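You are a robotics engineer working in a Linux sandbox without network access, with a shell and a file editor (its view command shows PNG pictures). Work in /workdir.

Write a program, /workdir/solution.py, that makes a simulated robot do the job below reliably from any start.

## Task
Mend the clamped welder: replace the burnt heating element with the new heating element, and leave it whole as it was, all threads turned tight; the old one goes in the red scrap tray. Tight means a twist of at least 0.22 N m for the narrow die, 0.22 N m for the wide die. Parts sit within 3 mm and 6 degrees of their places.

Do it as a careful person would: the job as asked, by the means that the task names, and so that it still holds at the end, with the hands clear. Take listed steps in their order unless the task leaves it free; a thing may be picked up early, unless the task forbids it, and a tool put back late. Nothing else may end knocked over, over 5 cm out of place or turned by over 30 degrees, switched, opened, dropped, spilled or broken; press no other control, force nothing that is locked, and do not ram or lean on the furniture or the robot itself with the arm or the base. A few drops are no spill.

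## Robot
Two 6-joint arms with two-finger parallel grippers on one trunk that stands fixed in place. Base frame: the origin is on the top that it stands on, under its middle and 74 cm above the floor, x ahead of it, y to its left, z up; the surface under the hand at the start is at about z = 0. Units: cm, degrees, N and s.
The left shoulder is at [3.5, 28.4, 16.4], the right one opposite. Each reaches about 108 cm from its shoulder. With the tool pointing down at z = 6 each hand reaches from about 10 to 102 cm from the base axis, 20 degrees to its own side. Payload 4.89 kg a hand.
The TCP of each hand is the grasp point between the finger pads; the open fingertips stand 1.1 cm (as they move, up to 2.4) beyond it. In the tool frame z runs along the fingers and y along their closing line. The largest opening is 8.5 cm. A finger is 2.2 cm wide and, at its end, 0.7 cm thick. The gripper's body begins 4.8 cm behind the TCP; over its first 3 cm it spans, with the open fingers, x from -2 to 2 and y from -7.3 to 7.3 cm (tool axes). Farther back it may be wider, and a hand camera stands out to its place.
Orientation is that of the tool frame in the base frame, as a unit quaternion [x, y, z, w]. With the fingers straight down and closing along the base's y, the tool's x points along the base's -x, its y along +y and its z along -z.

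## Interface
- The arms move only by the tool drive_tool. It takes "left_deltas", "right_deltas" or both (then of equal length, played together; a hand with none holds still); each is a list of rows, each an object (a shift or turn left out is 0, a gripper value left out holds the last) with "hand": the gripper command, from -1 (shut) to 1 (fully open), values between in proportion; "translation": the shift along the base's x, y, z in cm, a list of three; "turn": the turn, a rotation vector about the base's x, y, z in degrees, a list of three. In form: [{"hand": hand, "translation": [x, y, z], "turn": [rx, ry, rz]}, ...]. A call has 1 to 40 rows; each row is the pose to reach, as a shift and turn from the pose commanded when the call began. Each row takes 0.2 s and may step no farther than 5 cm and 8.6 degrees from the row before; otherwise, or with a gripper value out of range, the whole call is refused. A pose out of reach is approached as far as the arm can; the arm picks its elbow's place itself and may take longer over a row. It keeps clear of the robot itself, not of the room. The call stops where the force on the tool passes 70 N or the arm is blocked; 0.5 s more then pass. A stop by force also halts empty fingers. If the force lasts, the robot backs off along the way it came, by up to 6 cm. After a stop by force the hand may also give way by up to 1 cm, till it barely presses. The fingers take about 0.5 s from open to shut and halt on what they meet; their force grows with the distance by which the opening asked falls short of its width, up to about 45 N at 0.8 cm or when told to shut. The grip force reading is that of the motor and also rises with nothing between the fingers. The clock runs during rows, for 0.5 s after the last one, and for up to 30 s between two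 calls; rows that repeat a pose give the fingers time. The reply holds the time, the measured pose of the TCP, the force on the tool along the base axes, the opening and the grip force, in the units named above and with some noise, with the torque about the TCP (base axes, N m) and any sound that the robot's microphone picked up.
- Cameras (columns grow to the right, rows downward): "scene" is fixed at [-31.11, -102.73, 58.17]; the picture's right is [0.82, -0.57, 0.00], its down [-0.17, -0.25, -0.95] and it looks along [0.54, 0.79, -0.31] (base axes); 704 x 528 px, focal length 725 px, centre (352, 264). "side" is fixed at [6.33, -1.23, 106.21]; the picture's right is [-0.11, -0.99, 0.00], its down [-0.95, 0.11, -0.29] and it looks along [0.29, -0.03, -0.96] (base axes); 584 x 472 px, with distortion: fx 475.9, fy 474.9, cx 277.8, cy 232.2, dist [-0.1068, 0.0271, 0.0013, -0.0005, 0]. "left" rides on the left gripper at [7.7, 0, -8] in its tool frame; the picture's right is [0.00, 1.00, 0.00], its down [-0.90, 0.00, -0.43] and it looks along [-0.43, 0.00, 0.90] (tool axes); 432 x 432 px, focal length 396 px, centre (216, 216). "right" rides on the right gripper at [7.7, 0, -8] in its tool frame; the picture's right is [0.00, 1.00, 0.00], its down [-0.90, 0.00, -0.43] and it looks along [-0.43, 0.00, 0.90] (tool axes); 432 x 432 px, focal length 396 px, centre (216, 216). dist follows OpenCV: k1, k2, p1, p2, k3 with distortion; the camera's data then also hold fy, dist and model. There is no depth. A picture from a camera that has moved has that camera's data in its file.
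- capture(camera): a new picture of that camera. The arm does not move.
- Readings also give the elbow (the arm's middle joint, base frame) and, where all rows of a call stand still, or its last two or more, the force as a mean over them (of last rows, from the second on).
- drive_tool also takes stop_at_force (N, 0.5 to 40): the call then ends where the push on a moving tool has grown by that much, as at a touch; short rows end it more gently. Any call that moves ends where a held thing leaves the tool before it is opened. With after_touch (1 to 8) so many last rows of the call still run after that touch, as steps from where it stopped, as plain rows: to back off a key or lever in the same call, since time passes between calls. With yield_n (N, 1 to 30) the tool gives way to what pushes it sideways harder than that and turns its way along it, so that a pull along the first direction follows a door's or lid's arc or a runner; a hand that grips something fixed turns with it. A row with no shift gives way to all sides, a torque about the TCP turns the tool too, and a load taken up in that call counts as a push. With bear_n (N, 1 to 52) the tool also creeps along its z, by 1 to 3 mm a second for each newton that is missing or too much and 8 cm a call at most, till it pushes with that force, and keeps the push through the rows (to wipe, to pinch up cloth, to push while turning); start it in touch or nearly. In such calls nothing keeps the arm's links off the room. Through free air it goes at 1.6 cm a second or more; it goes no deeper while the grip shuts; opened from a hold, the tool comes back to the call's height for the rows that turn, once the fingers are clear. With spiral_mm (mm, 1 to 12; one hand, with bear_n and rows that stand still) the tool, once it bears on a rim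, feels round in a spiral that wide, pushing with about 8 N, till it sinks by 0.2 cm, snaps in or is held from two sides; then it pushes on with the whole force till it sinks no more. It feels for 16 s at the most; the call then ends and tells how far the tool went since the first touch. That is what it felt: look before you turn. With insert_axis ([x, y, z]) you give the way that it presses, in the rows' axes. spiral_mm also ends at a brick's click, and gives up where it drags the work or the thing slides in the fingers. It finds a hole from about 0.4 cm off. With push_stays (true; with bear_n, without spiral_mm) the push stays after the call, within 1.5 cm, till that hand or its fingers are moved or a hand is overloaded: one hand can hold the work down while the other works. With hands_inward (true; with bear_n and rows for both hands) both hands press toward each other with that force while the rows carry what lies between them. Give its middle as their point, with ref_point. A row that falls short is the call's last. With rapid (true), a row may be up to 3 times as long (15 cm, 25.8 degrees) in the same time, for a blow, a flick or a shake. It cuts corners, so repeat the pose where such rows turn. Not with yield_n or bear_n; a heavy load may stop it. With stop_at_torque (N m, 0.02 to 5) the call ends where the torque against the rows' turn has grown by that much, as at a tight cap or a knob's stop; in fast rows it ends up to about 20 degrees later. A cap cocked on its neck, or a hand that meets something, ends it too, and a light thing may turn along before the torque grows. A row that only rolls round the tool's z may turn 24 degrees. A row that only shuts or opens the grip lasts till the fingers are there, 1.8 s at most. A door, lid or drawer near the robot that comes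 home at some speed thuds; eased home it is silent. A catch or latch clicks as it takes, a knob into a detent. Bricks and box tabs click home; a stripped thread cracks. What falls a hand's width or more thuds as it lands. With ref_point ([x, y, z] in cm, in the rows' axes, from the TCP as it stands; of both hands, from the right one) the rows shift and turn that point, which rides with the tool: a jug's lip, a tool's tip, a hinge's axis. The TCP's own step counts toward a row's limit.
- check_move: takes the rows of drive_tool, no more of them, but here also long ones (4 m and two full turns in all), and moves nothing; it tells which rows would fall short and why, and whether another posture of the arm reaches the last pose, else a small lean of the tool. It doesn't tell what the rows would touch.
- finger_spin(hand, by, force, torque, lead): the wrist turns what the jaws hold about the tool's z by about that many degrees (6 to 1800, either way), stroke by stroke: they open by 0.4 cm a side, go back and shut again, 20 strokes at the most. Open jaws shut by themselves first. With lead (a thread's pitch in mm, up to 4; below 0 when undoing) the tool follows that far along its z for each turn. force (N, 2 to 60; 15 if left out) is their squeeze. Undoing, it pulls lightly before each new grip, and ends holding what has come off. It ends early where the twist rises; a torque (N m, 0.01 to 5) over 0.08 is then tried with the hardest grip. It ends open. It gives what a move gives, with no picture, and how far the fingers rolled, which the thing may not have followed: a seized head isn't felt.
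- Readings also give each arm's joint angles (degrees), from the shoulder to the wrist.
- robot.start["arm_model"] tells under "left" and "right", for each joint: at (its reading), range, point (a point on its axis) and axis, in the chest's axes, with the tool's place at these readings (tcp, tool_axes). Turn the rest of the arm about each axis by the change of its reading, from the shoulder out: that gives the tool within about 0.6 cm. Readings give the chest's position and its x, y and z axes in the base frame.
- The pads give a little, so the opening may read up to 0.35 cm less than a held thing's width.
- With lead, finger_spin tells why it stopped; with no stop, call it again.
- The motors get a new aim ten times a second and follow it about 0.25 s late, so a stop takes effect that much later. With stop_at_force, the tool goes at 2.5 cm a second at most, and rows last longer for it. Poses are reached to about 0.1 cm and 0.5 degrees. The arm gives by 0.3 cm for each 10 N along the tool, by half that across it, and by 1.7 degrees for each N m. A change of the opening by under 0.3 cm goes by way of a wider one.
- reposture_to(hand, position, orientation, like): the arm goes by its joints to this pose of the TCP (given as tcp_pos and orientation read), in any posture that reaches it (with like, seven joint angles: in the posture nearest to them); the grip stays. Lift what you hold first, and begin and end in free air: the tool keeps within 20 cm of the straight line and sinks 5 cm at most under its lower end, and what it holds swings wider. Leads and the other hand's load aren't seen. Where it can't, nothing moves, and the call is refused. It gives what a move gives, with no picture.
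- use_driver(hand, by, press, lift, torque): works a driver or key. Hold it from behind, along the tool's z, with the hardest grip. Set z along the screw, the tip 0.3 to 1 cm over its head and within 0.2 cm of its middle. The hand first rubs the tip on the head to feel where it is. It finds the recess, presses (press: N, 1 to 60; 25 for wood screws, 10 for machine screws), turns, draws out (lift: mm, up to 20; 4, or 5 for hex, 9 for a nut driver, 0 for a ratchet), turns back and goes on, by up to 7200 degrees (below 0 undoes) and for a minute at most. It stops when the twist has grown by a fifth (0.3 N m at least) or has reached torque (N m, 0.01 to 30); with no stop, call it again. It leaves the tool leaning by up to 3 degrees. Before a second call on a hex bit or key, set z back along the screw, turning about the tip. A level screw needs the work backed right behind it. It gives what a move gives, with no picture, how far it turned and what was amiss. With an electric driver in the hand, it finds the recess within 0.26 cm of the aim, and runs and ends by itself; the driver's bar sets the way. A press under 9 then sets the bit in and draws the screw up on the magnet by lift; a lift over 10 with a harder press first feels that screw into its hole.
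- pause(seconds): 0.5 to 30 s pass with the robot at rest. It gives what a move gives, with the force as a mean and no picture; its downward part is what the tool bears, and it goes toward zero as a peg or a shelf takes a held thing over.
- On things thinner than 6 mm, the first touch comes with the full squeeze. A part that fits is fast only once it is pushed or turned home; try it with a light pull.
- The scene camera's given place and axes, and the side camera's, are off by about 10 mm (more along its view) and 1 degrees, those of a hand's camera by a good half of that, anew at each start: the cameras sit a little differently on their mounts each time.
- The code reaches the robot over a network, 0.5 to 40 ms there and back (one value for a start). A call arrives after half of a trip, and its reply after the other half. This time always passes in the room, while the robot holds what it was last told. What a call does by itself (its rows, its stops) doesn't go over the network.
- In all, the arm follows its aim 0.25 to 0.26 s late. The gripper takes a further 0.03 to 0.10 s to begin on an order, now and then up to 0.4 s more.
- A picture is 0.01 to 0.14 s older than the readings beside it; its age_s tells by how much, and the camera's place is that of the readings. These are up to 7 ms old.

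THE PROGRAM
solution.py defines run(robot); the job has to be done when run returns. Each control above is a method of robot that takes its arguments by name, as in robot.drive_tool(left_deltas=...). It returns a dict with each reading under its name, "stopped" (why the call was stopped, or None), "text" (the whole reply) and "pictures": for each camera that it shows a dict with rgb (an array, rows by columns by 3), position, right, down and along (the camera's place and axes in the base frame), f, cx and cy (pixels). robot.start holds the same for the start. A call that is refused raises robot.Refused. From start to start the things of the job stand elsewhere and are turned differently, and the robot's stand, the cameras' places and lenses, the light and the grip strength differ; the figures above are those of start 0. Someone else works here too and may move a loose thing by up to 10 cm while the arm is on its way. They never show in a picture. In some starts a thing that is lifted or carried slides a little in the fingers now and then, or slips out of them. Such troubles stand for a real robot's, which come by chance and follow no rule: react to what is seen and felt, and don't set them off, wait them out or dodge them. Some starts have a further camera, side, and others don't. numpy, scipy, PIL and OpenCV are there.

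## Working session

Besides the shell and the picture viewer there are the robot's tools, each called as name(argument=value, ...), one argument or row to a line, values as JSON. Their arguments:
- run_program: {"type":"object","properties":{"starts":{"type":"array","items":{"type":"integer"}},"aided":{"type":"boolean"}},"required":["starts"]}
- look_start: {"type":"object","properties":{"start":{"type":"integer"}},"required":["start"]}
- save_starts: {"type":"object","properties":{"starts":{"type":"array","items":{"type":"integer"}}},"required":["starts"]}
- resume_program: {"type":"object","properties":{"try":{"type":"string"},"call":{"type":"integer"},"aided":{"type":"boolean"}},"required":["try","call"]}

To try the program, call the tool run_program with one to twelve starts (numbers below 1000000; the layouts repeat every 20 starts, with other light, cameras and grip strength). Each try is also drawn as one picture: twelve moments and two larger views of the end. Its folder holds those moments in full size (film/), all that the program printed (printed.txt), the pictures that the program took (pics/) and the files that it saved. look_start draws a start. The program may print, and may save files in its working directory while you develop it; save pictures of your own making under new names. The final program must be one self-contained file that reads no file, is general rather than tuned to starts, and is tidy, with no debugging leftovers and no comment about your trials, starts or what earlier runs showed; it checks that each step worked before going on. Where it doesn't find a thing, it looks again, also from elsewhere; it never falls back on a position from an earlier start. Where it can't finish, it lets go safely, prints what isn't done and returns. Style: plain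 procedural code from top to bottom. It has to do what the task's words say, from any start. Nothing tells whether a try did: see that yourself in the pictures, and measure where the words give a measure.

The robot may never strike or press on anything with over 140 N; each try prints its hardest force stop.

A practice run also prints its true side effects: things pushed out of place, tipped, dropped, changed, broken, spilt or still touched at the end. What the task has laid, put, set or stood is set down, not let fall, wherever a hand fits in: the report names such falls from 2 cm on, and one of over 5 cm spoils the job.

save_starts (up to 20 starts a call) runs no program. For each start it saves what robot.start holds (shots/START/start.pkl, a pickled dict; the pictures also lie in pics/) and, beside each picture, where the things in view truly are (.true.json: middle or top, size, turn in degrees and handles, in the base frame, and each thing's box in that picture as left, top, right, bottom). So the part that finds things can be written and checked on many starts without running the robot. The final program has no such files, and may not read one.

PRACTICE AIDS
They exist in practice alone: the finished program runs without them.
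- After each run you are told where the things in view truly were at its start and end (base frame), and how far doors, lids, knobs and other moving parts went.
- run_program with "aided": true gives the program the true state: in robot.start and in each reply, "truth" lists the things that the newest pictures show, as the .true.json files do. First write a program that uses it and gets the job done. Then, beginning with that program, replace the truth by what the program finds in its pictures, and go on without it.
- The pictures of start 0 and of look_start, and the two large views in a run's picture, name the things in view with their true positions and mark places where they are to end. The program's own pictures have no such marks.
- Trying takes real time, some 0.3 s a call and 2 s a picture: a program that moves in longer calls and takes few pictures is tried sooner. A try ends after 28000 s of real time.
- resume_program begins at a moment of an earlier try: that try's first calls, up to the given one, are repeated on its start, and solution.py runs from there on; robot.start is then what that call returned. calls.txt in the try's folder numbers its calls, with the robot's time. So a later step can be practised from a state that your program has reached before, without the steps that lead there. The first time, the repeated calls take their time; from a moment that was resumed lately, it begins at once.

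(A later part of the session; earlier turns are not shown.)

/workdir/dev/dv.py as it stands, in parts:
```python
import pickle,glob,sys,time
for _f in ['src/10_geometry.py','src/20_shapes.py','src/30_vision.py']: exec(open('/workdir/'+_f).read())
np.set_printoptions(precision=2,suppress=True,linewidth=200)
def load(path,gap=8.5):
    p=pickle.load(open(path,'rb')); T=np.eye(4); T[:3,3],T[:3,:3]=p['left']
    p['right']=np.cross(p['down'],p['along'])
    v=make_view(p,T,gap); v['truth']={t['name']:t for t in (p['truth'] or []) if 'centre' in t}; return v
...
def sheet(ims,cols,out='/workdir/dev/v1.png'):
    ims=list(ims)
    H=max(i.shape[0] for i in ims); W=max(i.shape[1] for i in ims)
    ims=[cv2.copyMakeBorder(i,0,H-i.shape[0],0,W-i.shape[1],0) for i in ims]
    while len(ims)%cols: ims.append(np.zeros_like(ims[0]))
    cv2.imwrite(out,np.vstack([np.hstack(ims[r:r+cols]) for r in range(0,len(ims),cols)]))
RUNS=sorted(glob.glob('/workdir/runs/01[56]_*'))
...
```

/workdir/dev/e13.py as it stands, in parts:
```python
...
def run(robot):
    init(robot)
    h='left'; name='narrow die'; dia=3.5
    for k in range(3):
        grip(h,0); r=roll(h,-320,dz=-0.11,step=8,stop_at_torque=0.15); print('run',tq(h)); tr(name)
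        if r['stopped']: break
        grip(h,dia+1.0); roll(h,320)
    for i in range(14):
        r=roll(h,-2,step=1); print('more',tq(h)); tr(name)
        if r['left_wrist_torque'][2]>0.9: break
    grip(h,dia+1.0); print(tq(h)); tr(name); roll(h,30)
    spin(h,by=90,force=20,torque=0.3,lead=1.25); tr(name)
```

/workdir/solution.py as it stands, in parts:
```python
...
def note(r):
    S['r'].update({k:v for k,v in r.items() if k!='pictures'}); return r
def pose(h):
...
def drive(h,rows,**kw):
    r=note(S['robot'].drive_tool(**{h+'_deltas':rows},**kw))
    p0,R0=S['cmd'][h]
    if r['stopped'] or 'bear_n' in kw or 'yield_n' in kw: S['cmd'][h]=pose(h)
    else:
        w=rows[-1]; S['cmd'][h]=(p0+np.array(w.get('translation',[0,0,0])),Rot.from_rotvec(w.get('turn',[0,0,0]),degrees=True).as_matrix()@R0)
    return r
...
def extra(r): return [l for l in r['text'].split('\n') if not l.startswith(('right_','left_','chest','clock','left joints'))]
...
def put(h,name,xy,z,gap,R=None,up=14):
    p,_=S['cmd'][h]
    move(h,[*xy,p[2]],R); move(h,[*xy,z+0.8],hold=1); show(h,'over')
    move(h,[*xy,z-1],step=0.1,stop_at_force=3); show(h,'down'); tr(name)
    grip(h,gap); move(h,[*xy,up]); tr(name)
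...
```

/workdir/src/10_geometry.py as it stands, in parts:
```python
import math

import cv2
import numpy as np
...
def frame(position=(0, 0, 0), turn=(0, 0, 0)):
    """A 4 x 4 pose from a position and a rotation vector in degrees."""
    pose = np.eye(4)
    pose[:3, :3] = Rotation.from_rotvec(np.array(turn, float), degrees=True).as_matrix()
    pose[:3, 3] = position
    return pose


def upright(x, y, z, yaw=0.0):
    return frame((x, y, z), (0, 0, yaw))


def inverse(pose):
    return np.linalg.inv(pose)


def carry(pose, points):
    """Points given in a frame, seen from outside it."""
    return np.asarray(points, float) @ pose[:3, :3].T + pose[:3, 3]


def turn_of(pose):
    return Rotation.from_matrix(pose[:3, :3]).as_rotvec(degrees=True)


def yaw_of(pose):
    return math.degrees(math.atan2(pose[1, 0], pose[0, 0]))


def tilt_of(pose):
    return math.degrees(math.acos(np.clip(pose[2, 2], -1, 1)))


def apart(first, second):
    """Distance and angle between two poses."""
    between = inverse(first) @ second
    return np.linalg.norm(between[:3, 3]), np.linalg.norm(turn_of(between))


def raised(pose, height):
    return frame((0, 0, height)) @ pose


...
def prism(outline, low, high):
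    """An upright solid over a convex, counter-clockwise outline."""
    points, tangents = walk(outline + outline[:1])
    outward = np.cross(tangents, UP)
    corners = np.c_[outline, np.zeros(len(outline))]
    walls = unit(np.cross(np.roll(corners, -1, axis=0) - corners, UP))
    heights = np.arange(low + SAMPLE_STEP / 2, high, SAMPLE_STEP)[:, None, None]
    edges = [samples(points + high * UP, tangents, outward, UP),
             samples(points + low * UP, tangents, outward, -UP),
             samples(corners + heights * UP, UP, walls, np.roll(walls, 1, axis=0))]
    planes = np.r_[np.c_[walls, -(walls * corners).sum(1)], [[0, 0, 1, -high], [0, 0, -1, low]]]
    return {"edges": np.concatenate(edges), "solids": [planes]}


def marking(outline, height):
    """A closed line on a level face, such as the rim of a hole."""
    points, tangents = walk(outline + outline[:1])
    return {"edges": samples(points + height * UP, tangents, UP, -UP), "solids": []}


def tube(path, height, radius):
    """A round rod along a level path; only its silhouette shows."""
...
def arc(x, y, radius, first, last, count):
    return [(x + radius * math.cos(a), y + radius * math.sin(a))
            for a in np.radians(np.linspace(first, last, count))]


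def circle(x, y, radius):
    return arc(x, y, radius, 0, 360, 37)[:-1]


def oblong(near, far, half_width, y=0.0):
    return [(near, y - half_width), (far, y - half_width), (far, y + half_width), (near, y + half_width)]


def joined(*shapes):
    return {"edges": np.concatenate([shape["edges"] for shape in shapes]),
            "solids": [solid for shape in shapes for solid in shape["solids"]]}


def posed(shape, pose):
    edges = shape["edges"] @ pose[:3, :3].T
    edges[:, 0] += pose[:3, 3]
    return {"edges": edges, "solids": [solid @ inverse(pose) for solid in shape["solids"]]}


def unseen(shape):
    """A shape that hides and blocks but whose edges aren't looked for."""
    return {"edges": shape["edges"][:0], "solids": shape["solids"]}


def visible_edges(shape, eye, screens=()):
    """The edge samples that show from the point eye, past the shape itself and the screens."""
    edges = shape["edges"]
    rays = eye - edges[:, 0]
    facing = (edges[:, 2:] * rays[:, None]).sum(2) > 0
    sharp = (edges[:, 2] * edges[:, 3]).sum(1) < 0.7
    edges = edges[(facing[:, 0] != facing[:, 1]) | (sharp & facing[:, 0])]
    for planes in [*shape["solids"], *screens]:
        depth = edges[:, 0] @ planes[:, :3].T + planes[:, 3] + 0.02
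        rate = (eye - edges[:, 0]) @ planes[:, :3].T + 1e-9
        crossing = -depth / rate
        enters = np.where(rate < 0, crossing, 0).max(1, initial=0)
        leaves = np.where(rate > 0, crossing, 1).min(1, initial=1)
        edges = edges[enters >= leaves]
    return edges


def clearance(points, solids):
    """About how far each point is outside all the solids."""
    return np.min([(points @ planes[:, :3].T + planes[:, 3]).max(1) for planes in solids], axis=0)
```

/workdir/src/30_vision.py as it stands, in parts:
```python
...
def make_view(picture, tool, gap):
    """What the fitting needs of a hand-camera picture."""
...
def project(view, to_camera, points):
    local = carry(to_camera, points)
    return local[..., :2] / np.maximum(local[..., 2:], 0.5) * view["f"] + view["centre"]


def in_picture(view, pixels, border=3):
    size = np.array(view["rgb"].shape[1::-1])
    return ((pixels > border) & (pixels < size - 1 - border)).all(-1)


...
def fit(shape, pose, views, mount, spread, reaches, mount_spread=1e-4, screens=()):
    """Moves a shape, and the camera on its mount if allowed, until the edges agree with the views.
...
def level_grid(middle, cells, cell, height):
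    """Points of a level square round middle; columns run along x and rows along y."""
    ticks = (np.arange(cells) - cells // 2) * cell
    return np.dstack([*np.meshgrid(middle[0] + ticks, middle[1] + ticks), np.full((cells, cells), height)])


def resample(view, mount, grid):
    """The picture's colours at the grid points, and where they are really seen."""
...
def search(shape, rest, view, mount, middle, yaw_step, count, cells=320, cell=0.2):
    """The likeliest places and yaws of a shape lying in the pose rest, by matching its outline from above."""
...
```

```bash
cd /workdir; cat > src/00_head.py <<'E'
"""Replaces the burnt heating element of the clamped welder, with the left arm and its camera.

The dies, the terminal guard, the upper half plate and the porcelain bridge come off and wait on
the table; the burnt element goes into the scrap tray; the new one goes in and the rest goes back
in the leaflet's order.  Things are found by fitting edge models of them to the pictures.
Units are cm, degrees and N; poses are 4 x 4 matrices in the base frame.
"""
E
python3 - <<'E'
s=open('src/10_geometry.py').read()
s=s.replace("import math\n","import math\nfrom types import SimpleNamespace\n")
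s=s.replace('''def visible_edges(''','''def wire(shape):
    """A shape whose edges are looked for but which hides nothing."""
    return {"edges": shape["edges"], "solids": []}


def visible_edges(''')
s=s.replace('''"""An upright solid over a convex, counter-clockwise outline."""''','''"""An upright prism over a counter-clockwise outline; its solid holds only for a convex one."""''')
s=s.replace('''def joined(''','''def rounded(length, width, radius):
    x, y = length / 2 - radius, width / 2 - radius
    return (arc(x, y, radius, 0, 90, 5) + arc(-x, y, radius, 90, 180, 5)
            + arc(-x, -y, radius, 180, 270, 5) + arc(x, -y, radius, 270, 360, 5))


def joined(''')
open('src/10_geometry.py','w').write(s)
E
cat > src/20_shapes.py <<'E'


# ---------------------------------------------------------------- the things of the job
# The welder's frame lies on the table under the middle of the heating plate, with x towards
# the handle.  A part's frame lies under its middle and is parallel to the welder's when fitted.

def die_shape(radius, bore, height):
    return joined(prism(circle(0, 0, radius), 0, height), marking(circle(0, 0, bore), height))


def guard_shape(length=4.6, half=2.8, height=3.65, wall=0.15):
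    section = [(-half, 0), (wall - half, 0), (wall - half, height - wall), (half - wall, height - wall),
               (half - wall, 0), (half, 0), (half, height), (-half, height)]
    lying = frame(turn=(0, 0, 90)) @ frame(turn=(90, 0, 0))
    return joined(posed(wire(prism(section, -length / 2, length / 2)), lying),
                  unseen(prism(oblong(-length / 2, length / 2, half), height - wall, height)),
                  *[unseen(prism(oblong(-length / 2, length / 2, wall / 2, side * (half - wall / 2)), 0, height))
                    for side in (-1, 1)])


FLANGE = 7.5
PLATE_OUTLINE = [(-8.5, -1.28), (-6.4, -2.8), (8.5, -2.8), (8.5, 2.8), (-6.4, 2.8), (-8.5, 1.28)]
PLATE = joined(prism(PLATE_OUTLINE, 0, 1.2), *[marking(circle(x, 0, 0.46), 1.2) for x in (-4, 4)])
BRIDGE = joined(prism(oblong(-0.7, 0.7, 2.2), 0, 1.2), *[marking(circle(0, y, 0.25), 1.2) for y in (-0.6, 0.6)])
ELEMENT = joined(tube([(FLANGE - 0.28, 1.7)] + arc(-7.87, 0, 1.7, 90, 270, 7) + [(FLANGE - 0.28, -1.7)], 0.55, 0.29),
                 prism(oblong(FLANGE - 0.28, FLANGE + 0.28, 2.4), 0, 2.05),
                 *[tube([(FLANGE + 0.28, y), (9.88, y)], 0.55, 0.3) for y in (-1.7, 1.7)])
TRAY = joined(prism(rounded(25, 10, 1.0), 0, 2.2), marking(rounded(24, 9, 0.5), 2.2))
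TRAY_FLOOR = 0.3
BODY = joined(prism(oblong(-9, 30, 5), 0, 0.8),
              *[marking(circle(-8.2, y, 0.4), 0.85) for y in (-4.2, 4.2)],
              unseen(prism(PLATE_OUTLINE, 3.0, 4.2)),
              unseen(prism(oblong(-5, 13.5, 2.3), 0.8, 3.0)),
              unseen(prism(oblong(13.5, 20, 3.2), 0.8, 6.6)),
              unseen(prism(oblong(20, 31, 4.0), 0.8, 8.0)))


def part(shape, seat, size, grip, clear, push=8, symmetry=360):
    """seat: x and z in the welder; size: length, width and height; grip: x and z of the fingertips;
    clear: the height above the seat where it is free; push: the force that seats it;
    symmetry: the turn after which it looks the same, 0 if it is round."""
    return SimpleNamespace(shape=shape, seat=frame((seat[0], 0, seat[1])), size=size, grip=grip,
                           clear=clear, push=push, symmetry=symmetry)


NARROW, WIDE, GUARD, UPPER = "narrow die", "wide die", "terminal guard", "upper half plate"
PORCELAIN, BURNT, NEW, SCRAP = "porcelain bridge", "burnt heating element", "new heating element", "scrap tray"
PARTS = {
    NARROW: part(die_shape(1.75, 1.25, 2.88), (-4, 5.4), (3.5, 3.5, 2.9), (0, 0.8), 1.5, symmetry=0),
    WIDE: part(die_shape(2.5, 2.06, 3.54), (4, 5.4), (5, 5, 3.5), (0, 1.0), 1.5, symmetry=0),
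    GUARD: part(guard_shape(), (11.1, 2.6), (4.6, 5.6, 3.7), (0, 1.4), 4.2, push=14, symmetry=180),
    UPPER: part(PLATE, (0, 4.2), (17, 5.6, 1.2), (0, 0.2), 2.6),
    PORCELAIN: part(BRIDGE, (11.2, 4.5), (1.4, 4.4, 1.2), (0.4, 0.2), 1.5, symmetry=180),
    BURNT: part(ELEMENT, (2.35, 3.7), (19.8, 4.8, 2.1), (FLANGE + 0.1, 0.5), 1.2),
    NEW: part(ELEMENT, (2.35, 3.7), (19.8, 4.8, 2.1), (FLANGE + 0.1, 0.5), 1.2),
    SCRAP: part(TRAY, (0, 0), (25, 10, 2.2), None, 0, symmetry=180),
}
WELDER = joined(BODY, posed(prism(PLATE_OUTLINE, 0, 2.4), frame((0, 0, 3.0))),
                *[posed(PARTS[name].shape, PARTS[name].seat) for name in (NARROW, WIDE, GUARD)])

TOOL_DOWN = frame(turn=(0, 180, 0))
WIDEST = 8.5


def tip_reach(gap):
    """How far the fingertips stand beyond the TCP at this opening."""
    return float(np.interp(gap, [2, 3.5, 5.05, 5.63, 7.05, 8.53], [2.4, 2.29, 2.09, 1.97, 1.62, 1.06]))


def fingers(gap, margin):
    """The two fingers in the tool's frame, grown by a margin."""
    inner, outer, tip = gap / 2 - margin, gap / 2 + 0.7 + margin, tip_reach(gap) + margin
    side = [(inner, -6), (outer + 2.6, -6), (outer + 2.6, tip - 4.5), (outer, tip), (inner, tip)]
    finger = posed(prism(side, -1.1 - margin, 1.1 + margin), frame(turn=(90, 0, 0)))
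    return joined(*[posed(finger, frame(turn=(0, 0, turn))) for turn in (-90, 90)])
E
cat > src/40_motion.py <<'E'


# ---------------------------------------------------------------- moving the arm

ARM_AXIS = np.array([6.0, 42.0])
ARM_OFFSET = 13.4
WRIST_RANGE = 168
CARRY_HEIGHT = 9.6


class Setback(Exception):
    """A step didn't work out."""


def reading_pose(reply, hand):
    pose = frame(reply[hand + "_tcp_pos"])
    pose[:3, :3] = Rotation.from_quat(reply[hand + "_orientation"]).as_matrix()
    return pose


def read(job, reply):
    job.reply = reply
    job.tool = reading_pose(reply, "left")
    job.gap = reply["left_finger_gap"]
    job.wrist = reply["left_joint angles"][-1]


def drive(job, rows, **options):
    """Plays rows on the left arm and tells whether all of them ran.  Notices a lost part."""
    read(job, job.robot.drive_tool(left_deltas=rows, **options))
    if job.held:
        job.places[job.held] = job.tool @ job.in_hand
        if job.gap < 0.5 * job.held_width:
            name, job.held = job.held, None
            raise Setback(f"the {name} slipped out of the fingers")
    return job.reply["stopped"] is None


def row_between(start, end):
    return {"translation": (end[:3, 3] - start[:3, 3]).tolist(), "turn": turn_of(end @ inverse(start)).tolist()}


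def arm_heading(tool):
    """The direction in which the arm stretches to reach this pose."""
    x, y = (tool[:2, 3] - 14 * tool[:2, 2]) - ARM_AXIS
    return math.degrees(math.atan2(y, x) + math.asin(min(1, ARM_OFFSET / math.hypot(x, y))))


def wrist_angle(tool):
    return (yaw_of(tool @ TOOL_DOWN) - arm_heading(tool) + 180) % 360 - 180


def course(start, end, pivot):
    """Poses from start to end: the point pivot of the tool goes straight, and the wrist stays in its range."""
    swing = wrist_angle(end) + arm_heading(end) - wrist_angle(start) - arm_heading(start)
    lean = turn_of(inverse(upright(0, 0, 0, swing) @ start) @ end)
    first, last = carry(start, pivot), carry(end, pivot)
    count = math.ceil(max(np.linalg.norm(last - first) / 3.5, (abs(swing) + np.linalg.norm(lean)) / 7.5, 1))
    poses = []
    for share in np.arange(1, count + 1) / count:
        pose = upright(0, 0, 0, swing * share) @ start @ frame(turn=lean * share)
        pose[:3, 3] += first + (last - first) * share - carry(pose, pivot)
        poses.append(pose)
    return poses


def go(job, *targets):
    """Moves through the targets and comes to rest.  A held part turns about its own middle."""
    poses = [job.tool]
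    for target in targets:
        poses += course(poses[-1], target, job.in_hand[:3, 3] if job.held else np.zeros(3))
    poses.append(poses[-1])
    for first in range(0, len(poses) - 1, 22):
        if not drive(job, [row_between(poses[first], pose) for pose in poses[first + 1:first + 23]]):
            raise Setback("the arm was stopped on its way")
    distance, angle = apart(job.tool, targets[-1])
    if distance > 1.5 or angle > 5:
        raise Setback("the arm fell short of its aim")


def settle(job, target):
    """Goes to a pose and corrects what the arm has missed it by."""
    go(job, target)
    for _ in range(6):
        row = row_between(job.tool, target)
        shift, turn = np.array(row["translation"]), np.array(row["turn"])
        if (np.abs(shift) < [0.03, 0.03, 0.1]).all() and np.abs(turn).max() < 0.3:
            break
        drive(job, [{"translation": (0.85 * shift).tolist(), "turn": (turn * (np.abs(turn) > 0.2)).tolist()}] * 2)


def at_height(pose, height):
    return raised(pose, height - pose[2, 3])


def travel(job, target):
    """Up, round, across and down to the target, keeping the hand and its load over the welder's top."""
    below = 2.4
    if job.held:
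        below = job.tool[2, 3] - carry(job.tool @ job.in_hand, PARTS[job.held].shape["edges"][:, 0])[:, 2].min()
    height = max(job.table + CARRY_HEIGHT + below, job.tool[2, 3], target[2, 3])
    start, end = at_height(job.tool, height), at_height(target, height)
    stations = [start]
    if job.held:
        turned = end.copy()
        turned[:3, 3] += (start @ job.in_hand - end @ job.in_hand)[:3, 3]
        stations.append(turned)
    if job.welder is not None and abs(end[1, 3] - start[1, 3]) > 10:
        # The leaflet stands behind the welder, so long sideways ways are made in front of it.
        lane = job.welder[0, 3] + 9
        stations += [frame((lane - pose[0, 3], 0, 0)) @ pose for pose in (stations[-1], end) if pose[0, 3] > lane]
    go(job, *stations, end, target)


def reachable(job, target):
    if abs(wrist_angle(target)) > WRIST_RANGE:
        return False
    poses = course(job.tool, at_height(target, target[2, 3] + 12), np.zeros(3))
    rows = [row_between(job.tool, pose) for pose in poses[len(poses) // 2::8] + poses[-1:] + [target]]
    reply = job.robot.check_move(left_deltas=rows)
    return "short" not in reply["text"]


def feel(job, shift, force, step):
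    """Moves straight in steps until the push has grown by force.  Tells whether it touched."""
    count = min(40, math.ceil(np.linalg.norm(shift) / step))
    rows = [{"translation": (np.array(shift) * (i + 1) / count).tolist()} for i in range(count)]
    return not drive(job, rows, stop_at_force=force)


def roll(job, angle, rise=0.0, step=23.8, **options):
    """Turns the hand about the vertical, rising evenly meanwhile."""
    count = max(1, math.ceil(abs(angle) / step))
    return drive(job, [{"turn": [0, 0, angle * (i + 1) / count], "translation": [0, 0, rise * (i + 1) / count]}
                       for i in range(count)], **options)


def open_to(job, gap):
    job.held = None
    if abs(job.gap - gap) > 0.3:
        drive(job, [{"hand": min(1.0, 2 * gap / WIDEST - 1)}])


def shut_on(job, name, width, in_hand):
    drive(job, [{"hand": -1.0}])
    if abs(job.gap - width) > 0.4:
        raise Setback(f"the fingers didn't close on the {name}")
    job.held, job.held_width, job.in_hand = name, width, in_hand


def stow_right_arm(job):
    tool = reading_pose(job.reply, "right")
    shift = np.array([55, -52, 42]) - tool[:3, 3]
    count = math.ceil(np.linalg.norm(shift) / 4) + 1
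    rows = [{"translation": (shift * (i + 1) / count).tolist()} for i in range(count)]
    read(job, job.robot.drive_tool(right_deltas=rows))
E
cat > src/50_finding.py <<'E'


# ---------------------------------------------------------------- finding things

COARSE = [8, 8, 6, 6, 4, 4, 4, 3, 3, 3, 2, 2, 1.5, 1, 1]
FINE = [4, 4, 3, 3, 2, 2, 1.5, 1, 1]
LEVEL = [1, 1, 0.1, 0.5, 0.5, 5]
LOOSE = [2, 2, 2, 15, 10, 10]
SURVEY = [(34, 28), (34, 4), (34, -18)]
FARTHER = [(48, 34), (24, 40), (22, 16), (48, 8), (24, -8), (48, -20)]
SURE, PLAUSIBLE = 0.55, 0.38


def snap(job):
    reply = job.robot.capture(camera="left")
    read(job, reply)
    return make_view(reply["pictures"]["left"], job.tool, job.gap)


def look(job, point, distance, yaw=0.0, lean=25.0):
    """A picture of a point from this distance; at a lean of 25 the camera looks straight down."""
    tool = upright(0, 0, 0, yaw) @ frame(turn=(0, lean, 0)) @ TOOL_DOWN
    tool[:3, 3] = np.array(point) - carry(tool @ job.camera_in_tool, (0, 0, distance))
    travel(job, tool)
    drive(job, [{"translation": [0, 0, 0]}])
    return snap(job)


def best_fit(job, shape, starts, views, spread, reaches, screens=()):
    fits = [fit(shape, start, views, job.mount, spread, reaches, screens=screens) for start in starts]
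    pose, _, score = max(fits, key=lambda found: found[2])
    return pose, score


def find_welder(job):
    """Finds the welder and, from pictures all round it, how the camera really sits on the hand."""
    for spots in (SURVEY, FARTHER):
        surveyed = [look(job, (x, y, 0), 50) for x, y in spots]
        job.survey += surveyed
        starts = [start for view, spot in zip(surveyed, spots)
                  for start in search(WELDER, np.eye(4), view, job.mount, spot, 3, 2, cells=400)]
        fits = [fit(WELDER, start, surveyed, job.mount, [2, 2, 1, 0.01, 0.01, 3], COARSE, 0.3) for start in starts]
        rough, _, score = max(fits, key=lambda found: found[2])
        if score < PLAUSIBLE:
            continue
        views = [look(job, carry(rough, (x, 0, 5)), 25, yaw, lean)
                 for x, yaw, lean in [(8, 0, 25), (-3, 0, 0), (0, 90, 0), (6, 45, 20), (5, -90, 0),
                                      (2, -160, 15), (-2, -90, -15), (7, -90, 25)]]
        spread = [2, 2, 0.5, 0.01, 0.01, 3]
        pose, mount, _ = fit(WELDER, rough, views + surveyed, job.mount, spread, [20, 20, 16, 16, 12, 12] + COARSE, 0.6)
        pose, mount, score = fit(WELDER, pose, views + surveyed, mount, spread, FINE, 0.6)
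        if score > SURE:
            job.welder, job.mount, job.table = pose, mount, pose[2, 3]
            return
    raise Setback("the welder wasn't found")


def seat_of(job, name):
    return job.welder @ PARTS[name].seat


def screens_for(job, name):
    """The solids that may hide part of a thing: the welder and the other parts."""
    others = [posed(PARTS[other].shape, pose) for other, pose in job.places.items() if other not in (name, SCRAP)]
    return joined(posed(BODY, job.welder), *others)["solids"]


def looks_burnt(job, pose, view):
    """Whether the element lying at this pose is much darker than the picture round it."""
    ridge = [(x, y, 0.6) for x in np.arange(-7, 7, 0.5) for y in (-1.7, 1.7)]
    pixels = project(view, inverse(view["camera"] @ job.mount) @ pose, ridge)
    columns, rows = pixels[in_picture(view, pixels)].round().astype(int).T
    grey = view["rgb"].mean(2)
    return len(rows) > 0 and np.median(grey[rows, columns]) < 0.6 * np.median(grey)


def facing_like(name, pose, model):
    """Of the poses that look the same for this thing, the one nearest in yaw to model."""
    symmetry = PARTS[name].symmetry
    turn = yaw_of(inverse(pose) @ model)
    return pose @ upright(0, 0, 0, symmetry * round(turn / symmetry) if symmetry else turn)


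def recognise(job, name, views, middle):
    """The best pose of a loose thing in these views, and its score."""
    thing = PARTS[name]
    element = thing.shape is ELEMENT
    yaw_step = 360 if not thing.symmetry else 3 if thing.size[0] > 10 else 6
    rest = frame((0, 0, job.table + 0.7 * element))
    variants = [(-0.7, 0), (0.7, 0), (0, 15), (0, -15)] if element else [(0, 0)]
    spread = LEVEL if name == SCRAP else LOOSE
    screens = screens_for(job, name)
    best, best_score = None, 0.0
    for place in search(thing.shape, rest, views[0], job.mount, middle, yaw_step, 4):
        ray = views[0]["camera"][:3, 3] - place[:3, 3]
        starts = [frame(ray * rise / ray[2]) @ place @ frame(turn=(tilt, 0, 0)) for rise, tilt in variants]
        pose, score = best_fit(job, thing.shape, starts, views, spread, COARSE, screens)
        if score > best_score and not (element and looks_burnt(job, pose, views[0]) != (name == BURNT)):
            best, best_score = pose, score
    return best, best_score


def locate(job, name):
    """Finds a loose thing: first where it last was, then from high over the rest of the table."""
    def from_near(guess):
        for _ in range(3):
            middle = (*guess[:2, 3], job.table + 1)
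            views = [look(job, middle, 36, 0, 25), look(job, middle, 32, 0, 0)]
            guess, score = recognise(job, name, views, middle)
            if score < PLAUSIBLE or np.linalg.norm(guess[:2, 3] - middle[:2]) < 5:
                break
        return score, guess, views

    found = [from_near(job.places[name])] if name in job.places else []
    for x, y in SURVEY + FARTHER:
        if any(score > SURE for score, _, _ in found):
            break
        guess, score = recognise(job, name, [look(job, (x, y, job.table), 50)], (x, y))
        if score > PLAUSIBLE and guess[0, 3] < job.welder[0, 3] + 25:
            found.append(from_near(guess))
    score, pose, views = max(found, key=lambda entry: entry[0], default=(0, None, None))
    if score < PLAUSIBLE:
        raise Setback(f"the {name} wasn't found")
    job.places[name] = facing_like(name, pose, job.places.get(name, job.welder))
    job.views[name] = views


def note_from_survey(job, name):
    """Notes where a thing lies if the first pictures show it."""
    found = [recognise(job, name, [view], view["camera"][:2, 3]) for view in job.survey]
    pose, score = max(found, key=lambda entry: entry[1])
    if score > PLAUSIBLE:
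        job.places[name] = facing_like(name, pose, job.welder)


def confirm(job, name, pose, view, earlier=()):
    """Checks in a close picture that a thing lies at about this pose, and returns its exact pose."""
    spread = [0.5, 0.5, 0.5, 5, 5, 3] if earlier else LEVEL
    screens = screens_for(job, name)
    starts = [pose @ frame((x, y, 0)) for x, y in [(0, 0), (0.3, 0), (-0.3, 0), (0, 0.3), (0, -0.3)]]
    found, score = best_fit(job, PARTS[name].shape, starts, [view, *earlier], spread, COARSE, screens)
    if earlier:
        score = best_fit(job, PARTS[name].shape, [found], [view], LEVEL, FINE[4:], screens)[1]
    if score < PLAUSIBLE or apart(found, pose)[0] > 1.0:
        raise Setback(f"the {name} isn't where it was")
    return facing_like(name, found, pose)


def measure_in_hand(job):
    """Measures how the held part sits in the fingers, where it can slide and swing between the pads."""
    name, expected = job.held, job.tool @ job.in_hand
    view = snap(job)
    spread = [0.5, 0.1, 0.5, 0.3, 3, 0.3]
    pose, score = best_fit(job, PARTS[name].shape, [expected], [view], spread, COARSE)
    starts = [job.tool @ frame((x, 0, z), (0, swing, 0)) @ job.in_hand
              for x, z, swing in [(-0.4, 0, 0), (0.4, 0, 0), (0, -0.4, 0), (0, 0.4, 0), (0, 0.8, 0),
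                                  (0, 0, -6), (0, 0, 6), (0, 0, -14), (0, 0, 14)]]
    slid, slid_score = best_fit(job, PARTS[name].shape, starts, [view], spread, [12, 12] + COARSE)
    if slid_score > score + 0.03:
        pose, score = slid, slid_score
    if score < 0.3:
        raise Setback(f"the {name} has shifted in the fingers")
    job.in_hand = inverse(job.tool) @ facing_like(name, pose, expected)


MAP_CELLS, MAP_CELL = 220, 0.5


def map_table(job):
    """Marks, on a grid in the welder's frame, where the first pictures show bare table."""
    grid = carry(job.welder, level_grid((0, 0), MAP_CELLS, MAP_CELL, 0.0))
    seen_once, covered = np.zeros((2, MAP_CELLS, MAP_CELLS), bool)
    for view in job.survey:
        colours, seen = resample(dict(view, rgb=cv2.blur(view["rgb"], (5, 5))), job.mount, grid)
        hues = colours / (colours.sum(2, keepdims=True) + 10.0)
        off = np.linalg.norm(hues - np.median(hues[seen], axis=0), axis=2)
        covered |= seen & (off > 0.03)
        seen_once |= seen
    job.bare = seen_once & ~ndimage.binary_opening(covered, np.ones((2, 2)))


def free_spot(job, name, avoid=()):
    """The nearest place on the bare table with room for a part and for the hand round it."""
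    grid = level_grid((0, 0), MAP_CELLS, MAP_CELL, 0.0)
    points = carry(job.welder, grid)

    def beside(pose, length, width):
        local = np.abs(carry(inverse(pose), points))
        return (local[..., 0] < length / 2) & (local[..., 1] < width / 2)

    def room(free, length, width):
        return ndimage.minimum_filter(free, (int(width / MAP_CELL) | 1, int(length / MAP_CELL) | 1), mode="constant")

    length, width, _ = PARTS[name].size
    empty = job.bare.copy()
    for other, pose in job.places.items():
        if other != name:
            empty &= ~beside(pose, *PARTS[other].size[:2])
    for pose in avoid:
        empty &= ~beside(pose, length, width)
    fits = room(job.bare, max(length + 2, 14), 17) & room(empty, length + 6, width + 9)
    fits &= (points[..., 0] > 15) & (points[..., 0] < job.welder[0, 3] + 20) & (np.abs(grid[..., 1]) < 40)
    spots = grid[fits]
    spots = spots[np.argsort(np.linalg.norm(spots - PARTS[name].seat[:3, 3], axis=1))]
    while len(spots):
        pose = job.welder @ frame(spots[0])
        if reachable(job, pose @ usual_grip(name)):
            return pose
        spots = spots[np.linalg.norm(spots - spots[0], axis=1) > 4]
    raise Setback(f"there is no room for the {name} on the table")
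E
cat > src/60_job.py <<'E'


# ---------------------------------------------------------------- handling the parts

STROKE = 2 * 164
THREAD_PITCH = 0.125
STROKE_RISE = THREAD_PITCH * STROKE / 360
TIGHT = 0.40
TRIES = 6


def usual_grip(name):
    """The tool's pose in the part's frame for the grip that fits it: across its width, from above."""
    x, tips = PARTS[name].grip
    return frame((x, 0, tips + tip_reach(PARTS[name].size[1]))) @ TOOL_DOWN


def hand_clearance(job, tool, opening, width):
    """The least room between the fingers, open or shut, and the table or the welder."""
    points = carry(tool, joined(fingers(opening, 0), fingers(width, 0))["edges"][:, 0])
    return min(points[:, 2].min() - job.table, clearance(points, posed(BODY, job.welder)["solids"]).min())


def choose_grip(job, name):
    """A grip on a loose part that has room and hasn't failed: its name, the tool in the part's frame, the width."""
    width = PARTS[name].size[1]
    grips = [("usual", raised(usual_grip(name), rise), width) for rise in (0, 0.25, 0.5)]
    if PARTS[name].shape is ELEMENT:
        grips += [(f"faces {turn}", upright(FLANGE, 0, 0.9 + tip_reach(0), turn) @ TOOL_DOWN, 0.56) for turn in (90, -90)]
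    usable = []
    for kind, grip, across in grips:
        tool = job.places[name] @ grip
        if hand_clearance(job, tool, across + 1.2, across) > 0.08 and abs(wrist_angle(tool)) < WRIST_RANGE:
            usable.append((kind, grip, across))
    if not usable:
        raise Setback(f"there is no room to grip the {name}")
    return min(usable, key=lambda entry: job.blocked.count((name, entry[0])))


def is_seated(job, name, distance=0.25, angle=3.0):
    seat = seat_of(job, name)
    off, turn = apart(facing_like(name, job.places[name], seat), seat)
    return off < distance and turn < angle


def on_stud(job, name):
    off = carry(inverse(seat_of(job, name)), job.places[name][:3, 3])
    return name in (NARROW, WIDE) and np.linalg.norm(off[:2]) < 0.4 and off[2] < 1.2


def at_wrist(tool, angle):
    """The same tool pose, rolled so that the wrist stands at this angle."""
    return tool @ upright(0, 0, 0, wrist_angle(tool) - angle)


def regrip_die(job, name, tool, wrist):
    """Lets the die go, rolls the wrist to an end of its range and grips it again."""
    width = PARTS[name].size[1]
    open_to(job, width + 1.2)
    roll(job, wrist - job.wrist)
    settle(job, at_wrist(tool, wrist_angle(job.tool)))
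    shut_on(job, name, width, inverse(usual_grip(name)))


def unscrew(job, name):
    """Turns a die off its stud, stroke by stroke, until it follows a light pull."""
    tool = job.places[name] @ usual_grip(name)
    for stroke in range(14):
        regrip_die(job, name, raised(tool, stroke * STROKE_RISE), -STROKE / 2)
        roll(job, STROKE, STROKE_RISE)
        if not feel(job, (0, 0, 1.2), 10, 0.15):
            job.strokes[name] = max(job.strokes.get(name, 0), stroke + 1)
            return
    raise Setback(f"the {name} doesn't come off")


def pick(job, name):
    """Grips a part where it lies and lifts it free.  Returns whether the grip is the usual one."""
    fitted = is_seated(job, name, 0.4, 4) or on_stud(job, name)
    kind, grip, width = ("usual", usual_grip(name), PARTS[name].size[1]) if fitted else choose_grip(job, name)
    open_to(job, WIDEST)
    travel(job, job.places[name] @ grip @ frame((0, 0, -6)))
    seen = confirm(job, name, job.places[name], snap(job), job.views.pop(name, ()))
    if fitted:
        seen = at_height(seat_of(job, name), job.places[name][2, 3])
    job.places[name] = seen
    tool = seen @ grip

    open_to(job, width + 1.3)
    depth = PARTS[name].size[2] - grip[2, 3] + 2.4 + 0.8
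    settle(job, tool @ frame((0, 0, -depth)))
    if feel(job, tool[:3, 3] - job.tool[:3, 3], 8, 0.4) and apart(job.tool, tool)[0] > 0.4:
        job.blocked.append((name, kind))
        raise Setback(f"something is in the way of the fingers at the {name}")
    if on_stud(job, name):
        unscrew(job, name)
    else:
        settle(job, tool)
        shut_on(job, name, width, inverse(job.tool) @ seen)
        job.in_hand = frame((0, -job.in_hand[1, 3] + inverse(grip)[1, 3], 0)) @ job.in_hand
    if feel(job, (0, 0, PARTS[name].clear + 0.5), 35, 0.4):
        raise Setback(f"the {name} doesn't come free")
    return kind == "usual"


def release(job):
    name = job.held
    open_to(job, job.held_width + 1.1)
    go(job, raised(job.tool, PARTS[name].size[2] + 3))


def set_down(job, place):
    """Carries the held part over a place and lowers it until it stands there."""
    name = job.held
    travel(job, raised(place, 4) @ inverse(job.in_hand))
    measure_in_hand(job)
    go(job, raised(place, 3.5) @ inverse(job.in_hand))
    touched = feel(job, (0, 0, -2.8), 4, 0.4) or feel(job, (0, 0, -1.5), 3, 0.1)
    if not touched or job.places[name][2, 3] > place[2, 3] + 0.5:
        return False
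    job.places[name] = at_height(upright(*job.places[name][:3, 3], yaw_of(job.places[name])), place[2, 3])
    release(job)
    return True


def park(job):
    """Sets the held part down on a free spot of the table."""
    name, tried = job.held, []
    while len(tried) < 3:
        tried.append(free_spot(job, name, tried))
        if set_down(job, tried[-1]):
            return
    raise Setback(f"the {name} can't be set down")


def scrap(job):
    """Lays the held element into the tray and checks that it lies there."""
    name = job.held
    for _ in range(3):
        place = raised(facing_like(SCRAP, job.places[SCRAP], job.welder), TRAY_FLOOR)
        travel(job, raised(place, CARRY_HEIGHT) @ inverse(job.in_hand))
        try:
            place = raised(confirm(job, SCRAP, raised(place, -TRAY_FLOOR), snap(job)), TRAY_FLOOR)
        except Setback:
            locate(job, SCRAP)
            continue
        if set_down(job, place):
            return
    raise Setback(f"the {name} doesn't go into the tray")


def hover(job, place, nudge):
    """Brings the held part just over its place, allowing for how it sits in the fingers."""
    name = job.held
    above = raised(place, PARTS[name].clear) @ frame((*nudge, 0))
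    travel(job, raised(above, 2) @ inverse(job.in_hand))
    measure_in_hand(job)
    settle(job, above @ inverse(job.in_hand))


NUDGES = [(0, 0), (0, 0), (-0.1, 0), (0.1, 0), (0, 0.08), (0, -0.08), (-0.2, 0), (0.2, 0)]


def fit_part(job):
    """Lowers the held part into its seat, and checks there that it sits right."""
    name = job.held
    thing, seat = PARTS[name], seat_of(job, name)
    for nudge in NUDGES:
        hover(job, seat, nudge)
        feel(job, (0, 0, 0.5 - thing.clear), thing.push, 0.2) or feel(job, (0, 0, -1.2), thing.push, 0.1)
        if job.places[name][2, 3] < seat[2, 3] + 0.2:
            break
    else:
        raise Setback(f"the {name} doesn't go into its seat")
    release(job)
    job.places[name] = confirm(job, name, seat, snap(job))
    if not is_seated(job, name):
        raise Setback(f"the {name} doesn't sit right")


def twist(job):
    """The torque with which the hand turns a die on."""
    return job.reply["left_wrist_torque"][2]


def screw_on(job):
    """Starts the held die on its stud, runs it down and turns it tight."""
    name = job.held
    seat = seat_of(job, name)
    start = at_wrist(seat @ usual_grip(name), STROKE / 2) @ inverse(usual_grip(name))
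    for nudge in NUDGES:
        hover(job, start, nudge)
        if np.linalg.norm(job.in_hand[:2, 3]) > 0.2 or tilt_of(job.in_hand @ TOOL_DOWN) > 3:
            raise Setback(f"the {name} sits askew in the fingers")
        feel(job, (0, 0, -1.4), 5, 0.1)
        height = job.places[name][2, 3]
        drive(job, [{"translation": [0, 0, -0.15]}])
        roll(job, -STROKE, -STROKE_RISE)
        if feel(job, (0, 0, 1.0), 10, 0.1):
            break
    else:
        raise Setback(f"the {name} doesn't take the thread")

    tool = at_height(seat, height) @ usual_grip(name)
    for stroke in range(1, 14):
        regrip_die(job, name, raised(tool, -stroke * STROKE_RISE), STROKE / 2)
        if stroke < job.strokes[name] - 1:
            ran = roll(job, -STROKE, -STROKE_RISE, stop_at_torque=0.2)
        else:
            ran = roll(job, 40 - STROKE, -STROKE_RISE, step=8, stop_at_torque=0.12)
        while not ran and twist(job) < TIGHT and job.wrist > 2 - WRIST_RANGE:
            drive(job, [{"turn": [0, 0, -2.5]}] * 2)
        if twist(job) >= TIGHT:
            break
    else:
        raise Setback(f"the {name} doesn't get tight")
    print(f"{name}: tight at {twist(job):.2f} N m")
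    release(job)
    job.places[name] = seat


def let_go(job):
    """Empties the hand safely and lifts it."""
    if job.held:
        try:
            if on_stud(job, job.held) or is_seated(job, job.held, 0.6, 6):
                release(job)
            else:
                park(job)
        except Setback:
            if job.held:
                feel(job, (0, 0, job.table - job.tool[2, 3]), 5, 0.4)
                open_to(job, WIDEST)
    open_to(job, max(job.gap, 3))
    drive(job, [{"translation": [0, 0, 2 * (i + 1)]} for i in range(3)])


def move_part(job, name, put):
    """Picks a part and puts it with the given step; after a setback it looks for the part and tries anew."""
    lost = name not in job.places
    for _ in range(TRIES):
        try:
            if lost:
                locate(job, name)
            if not pick(job, name):
                park(job)
                lost = False
                continue
            put(job)
            return
        except Setback as setback:
            print(f"setback: {setback}")
            let_go(job)
            lost = True
    raise Setback(f"too many setbacks with the {name}")


# ---------------------------------------------------------------- the job

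def prepare(job):
    stow_right_arm(job)
    find_welder(job)
    map_table(job)
    for name in (NARROW, WIDE, GUARD, UPPER, PORCELAIN, BURNT):
        job.places[name] = seat_of(job, name)
    for name in (SCRAP, NEW):
        note_from_survey(job, name)


def discard_burnt(job):
    locate(job, SCRAP)
    move_part(job, BURNT, scrap)


def insert_new(job):
    locate(job, NEW)
    move_part(job, NEW, fit_part)


def run(robot):
    job = SimpleNamespace(robot=robot, held=None, held_width=0.0, in_hand=np.eye(4), mount=np.eye(4),
                          welder=None, table=0.0, bare=None, survey=[], places={}, views={}, blocked=[], strokes={})
    read(job, robot.start)
    job.camera_in_tool = inverse(job.tool) @ make_view(robot.start["pictures"]["left"], job.tool, job.gap)["camera"]

    steps = [("find the welder", prepare, ())]
    steps += [(f"take off the {name}", move_part, (name, park)) for name in (NARROW, WIDE, GUARD, UPPER, PORCELAIN)]
    steps += [(f"put the {BURNT} in the tray", discard_burnt, ()), (f"fit the {NEW}", insert_new, ())]
    steps += [(f"fit the {name}", move_part, (name, fit_part)) for name in (PORCELAIN, UPPER, GUARD)]
    steps += [(f"screw on the {name}", move_part, (name, screw_on)) for name in (WIDE, NARROW)]
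    for number, (title, step, arguments) in enumerate(steps):
        try:
            step(job, *arguments)
        except (Setback, robot.Refused) as setback:
            print(f"Stopped: {setback}. Not done: " + "; ".join(title for title, _, _ in steps[number:]) + ".")
            let_go(job)
            return
    go(job, raised(job.tool, 12))
    print("The welder is mended.")
E
cat > dev/footer.py <<'E'


# ---- development logging
import pickle as _pk, time as _time, traceback as _tb
_L = open('log.txt', 'w'); _REC = []; _S = dict(n=0, truth={}, clock=0)
np.set_printoptions(precision=2, suppress=True, linewidth=220)
def _log(*a): print('%4d %6.1f' % (_S['n'], _S['clock']), *a, file=_L, flush=True)
_print = print
def print(*a, **k):
    if 'file' in k: return _print(*a, **k)
    _log('PRINT', *a)
    if 'tight at' not in str(a[0]): _print(*a)
def _ps(p): return '%s y%.1f t%.1f' % (p[:3, 3], yaw_of(p), tilt_of(p))
def _tr(name):
    t = _S['truth'].get('red scrap tray' if name == SCRAP else name)
    return t and 'T %s y%s t%s z%s' % (t['centre'], t['yaw'], t['tilt'], t['foot_top_z'])
class _Proxy:
    def __init__(s, r): s.r = r; s.start = r.start; s.Refused = r.Refused
    def __getattr__(s, k):
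        def f(**a):
            _S['n'] += 1
            r = getattr(s.r, k)(**a); _S['clock'] = r.get('clock', _S['clock'])
            if k == 'capture': _S['truth'] = {t['name']: t for t in r.get('truth') or [] if 'centre' in t}
            if k == 'check_move': _log('check', r['text'][:160].replace('\n', ' '))
            if k == 'drive_tool':
                rows = a.get('left_deltas') or [{}]; h = [l for l in r['text'].split('\n') if l.startswith('heard')]
                _log('  .', len(rows), {q: np.round(v, 2).tolist() for q, v in rows[-1].items()}, {q: v for q, v in a.items() if 'deltas' not in q}, r['left_tcp_pos'], 'F', r['left_ft_force'], 'T', r['left_wrist_torque'], 'g', r['left_finger_gap'], r['left_finger_force'], 'j', r['left_joint angles'][-1], (r['stopped'] or '')[:90], *h)
            return r
        return f
def _wrap(name, after):
    g = globals()[name]
    def f(*a, **k):
        try: out = g(*a, **k)
        except Setback as e: _log(name, 'RAISED', e); raise
        after(out, *a, **k); return out
    globals()[name] = f
def _snap(v, job):
    v['n'] = _S['n']; import inspect
    _REC.append(dict(n=_S['n'], tool=job.tool, gap=job.gap, held=job.held, in_hand=job.in_hand, truth=_S['truth'], mount=job.mount, welder=job.welder, places=dict(job.places), stack=[f.function for f in inspect.stack(0)[2:12] if f.function != 'f']))
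    _pk.dump(_REC, open('rec.pkl', 'wb'))
_wrap('snap', _snap)
_wrap('best_fit', lambda o, job, sh, st, vs, *a: _log('    fit', len(st), [v['n'] for v in vs], _ps(o[0]), '%.2f' % o[1]))
_wrap('find_welder', lambda o, job: _log('WELDER', _ps(job.welder), job.mount[:3, 3], turn_of(job.mount), _tr(UPPER)))
_wrap('confirm', lambda o, job, name, pose, *a: _log('CONFIRM', name, _ps(o), 'd', (inverse(pose) @ o)[:3, 3], _tr(name)))
_wrap('locate', lambda o, job, name: _log('LOCATE', name, _ps(job.places[name]), _tr(name)))
_wrap('recognise', lambda o, job, name, *a: _log('RECOG', name, o[0] is not None and _ps(o[0]), '%.2f' % o[1]))
def _inh(o, job):
    d = usual_grip(job.held) @ job.in_hand
    _log('INHAND', job.held, d[:3, 3], turn_of(d), _ps(job.tool @ job.in_hand), _tr(job.held))
_wrap('measure_in_hand', _inh)
_wrap('free_spot', lambda o, job, name, *a: _log('SPOT', name, _ps(o)))
_wrap('choose_grip', lambda o, job, name: _log('GRIP', name, o[0], o[1][:3, 3]))
_wrap('feel', lambda o, job, *a: job.held and _log('FEEL', job.held, o, _ps(job.places[job.held]), 'seat', (inverse(seat_of(job, job.held)) @ job.places[job.held])[:3, 3]))
_wrap('move_part', lambda o, job, name, put: _log('DONE', name, put.__name__))
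_run = run
def run(robot):
    try: _run(_Proxy(robot))
    except Exception: _log(_tb.format_exc()); raise
    _print('t=%.0f' % _S['clock'])
E
cat > dev/build.sh <<'E'
#!/bin/bash
# dev/build.sh [final | extra.py]
cd /workdir; cat src/*.py > solution.py
if [ "$1" != final ]; then cat dev/footer.py $1 >> solution.py; fi
python3 -m py_compile solution.py && wc -l solution.py
E
chmod +x dev/build.sh
cat > dev/t11.py <<'E'
exec(open('/workdir/dev/dv.py').read())
for f in ['40_motion','50_finding','60_job']: exec(open(f'/workdir/src/{f}.py').read())
cal=pickle.load(open('/workdir/dev/cal.pkl','rb')); ims=[]
def reachable(job,t): return t[1,3]>-20
for d in RUNS:
    W,m=cal[d]; job=SimpleNamespace(mount=np.eye(4),welder=W,table=0,places={},survey=[load(f'{d}/s{i}.pkl') for i in (0,1)])
    t=time.time()
    starts=[s for v,spot in zip(job.survey,[(35,24),(35,-2)]) for s in search(WELDER,np.eye(4),v,job.mount,spot,3,2,cells=400)]
    fits=[fit(WELDER,s,job.survey,job.mount,[2,2,1,.01,.01,3],COARSE,.3) for s in starts]
    out=[d[-2:],['%.2f/%.1f'%(f[2],apart(f[0],W)[0]) for f in fits],'%.1f'%(time.time()-t)]
    job.mount=m; map_table(job)
    for n in (SCRAP,NEW):
        found=[recognise(job,n,[v],v['camera'][:2,3]) for v in job.survey]; p,s=max(found,key=lambda e:e[1]); job.places[n]=p
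        T=[v['truth'].get('red scrap tray' if n==SCRAP else n) for v in job.survey]; T=[t for t in T if t][0]
        out+=[['%.2f'%f[1] for f in found],'%.1f'%np.linalg.norm(p[:2,3]-T['centre'][:2])]
    im=cv2.cvtColor(job.bare.astype(np.uint8)*200,cv2.COLOR_GRAY2BGR)
    for n in (NARROW,WIDE,GUARD,UPPER,PORCELAIN):
        try: job.places[n]=free_spot(job,n)
        except Setback: out.append('NOROOM '+n); continue
        for x,y,_ in carry(inverse(W)@job.places[n],PARTS[n].shape['edges'][:,0]): im[int(y/.5+110),int(x/.5+110)]=(0,0,255)
    ims.append(im[30:170]); print(*out,flush=True)
sheet([cv2.resize(i,None,fx=1.4,fy=1.4) for i in ims],5)
E
dev/build.sh; time python3 dev/t11.py
```

```text
1124 solution.py
20 ['0.28/30.0', '0.33/24.7', '0.72/1.2', '0.40/6.2'] 3.8 ['0.67', '0.66'] 0.2 ['0.39', '0.67'] 0.3 NOROOM upper half plate
21 ['0.37/28.4', '0.20/27.6', '0.75/1.4', '0.42/5.9'] 3.7 ['0.65', '0.62'] 0.3 ['0.71', '0.73'] 0.2 NOROOM upper half plate
22 ['0.30/29.8', '0.29/21.1', '0.79/0.4', '0.46/5.8'] 4.2 ['0.71', '0.49'] 0.2 ['0.63', '0.48'] 0.5 NOROOM upper half plate
23 ['0.39/1.7', '0.28/29.3', '0.80/0.6', '0.51/7.4'] 4.1 ['0.61', '0.36'] 0.3 ['0.69', '0.42'] 0.4 NOROOM upper half plate
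24 ['0.29/29.9', '0.27/22.0', '0.80/0.7', '0.47/6.2'] 4.4 ['0.67', '0.69'] 0.3 ['0.77', '0.67'] 0.5 NOROOM upper half plate
25 ['0.32/1.2', '0.75/0.7', '0.75/0.7', '0.39/6.5'] 4.7 ['0.66', '0.36'] 0.1 ['0.69', '0.44'] 0.5 NOROOM upper half plate
26 ['0.32/0.9', '0.70/0.3', '0.70/0.3', '0.36/6.5'] 4.4 ['0.51', '0.38'] 0.1 ['0.73', '0.80'] 0.7 NOROOM upper half plate
27 ['0.26/29.7', '0.27/23.9', '0.68/1.3', '0.36/6.6'] 4.2 ['0.53', '0.43'] 0.1 ['0.81', '0.37'] 0.1 NOROOM upper half plate NOROOM porcelain bridge
28 ['0.36/3.1', '0.39/1.2', '0.78/0.2', '0.46/6.6'] 3.7 ['0.56', '0.36'] 0.2 ['0.84', '0.44'] 0.2
29 ['0.30/29.5', '0.30/23.0', '0.76/0.7', '0.44/6.4'] 3.8 ['0.56', '0.62'] 0.4 ['0.79', '0.46'] 0.4 NOROOM upper half plate
30 ['0.30/3.6', '0.33/2.3', '0.71/0.5', '0.42/6.4'] 3.7 ['0.53', '0.33'] 0.3 ['0.72', '0.40'] 0.3 NOROOM upper half plate
31 ['0.27/29.4', '0.33/23.9', '0.73/1.4', '0.34/0.8'] 3.8 ['0.60', '0.68'] 0.1 ['0.81', '0.45'] 0.5 NOROOM upper half plate
32 ['0.26/29.3', '0.32/24.0', '0.75/0.9', '0.44/6.4'] 3.7 ['0.56', '0.52'] 0.1 ['0.71', '0.45'] 0.4 NOROOM upper half plate
33 ['0.37/1.2', '0.74/0.8', '0.74/0.8', '0.39/6.4'] 4.1 ['0.64', '0.32'] 0.2 ['0.68', '0.38'] 0.2 NOROOM upper half plate
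34 ['0.30/28.7', '0.30/23.1', '0.80/0.6', '0.48/7.0'] 3.7 ['0.66', '0.58'] 0.1 ['0.80', '0.76'] 0.3 NOROOM upper half plate
35 ['0.27/29.1', '0.22/20.4', '0.70/0.7', '0.45/6.9'] 3.6 ['0.67', '0.56'] 0.2 ['0.70', '0.40'] 0.3 NOROOM upper half plate
36 ['0.32/29.1', '0.42/0.4', '0.84/0.6', '0.51/7.3'] 3.9 ['0.73', '0.45'] 0.1 ['0.68', '0.56'] 0.5 NOROOM upper half plate
37 ['0.29/29.1', '0.36/1.0', '0.75/0.6', '0.41/7.2'] 3.9 ['0.61', '0.35'] 0.1 ['0.73', '0.48'] 0.4 NOROOM upper half plate
38 ['0.32/26.9', '0.25/29.4', '0.72/0.8', '0.41/6.5'] 3.9 ['0.67', '0.60'] 0.2 ['0.79', '0.74'] 0.2 NOROOM upper half plate
39 ['0.29/30.4', '0.29/24.5', '0.84/0.9', '0.49/6.2'] 3.8 ['0.74', '0.59'] 0.2 ['0.83', '0.51'] 0.3 NOROOM upper half plate
real	3m2.837s
user	2m56.656s
sys	0m6.643s
```

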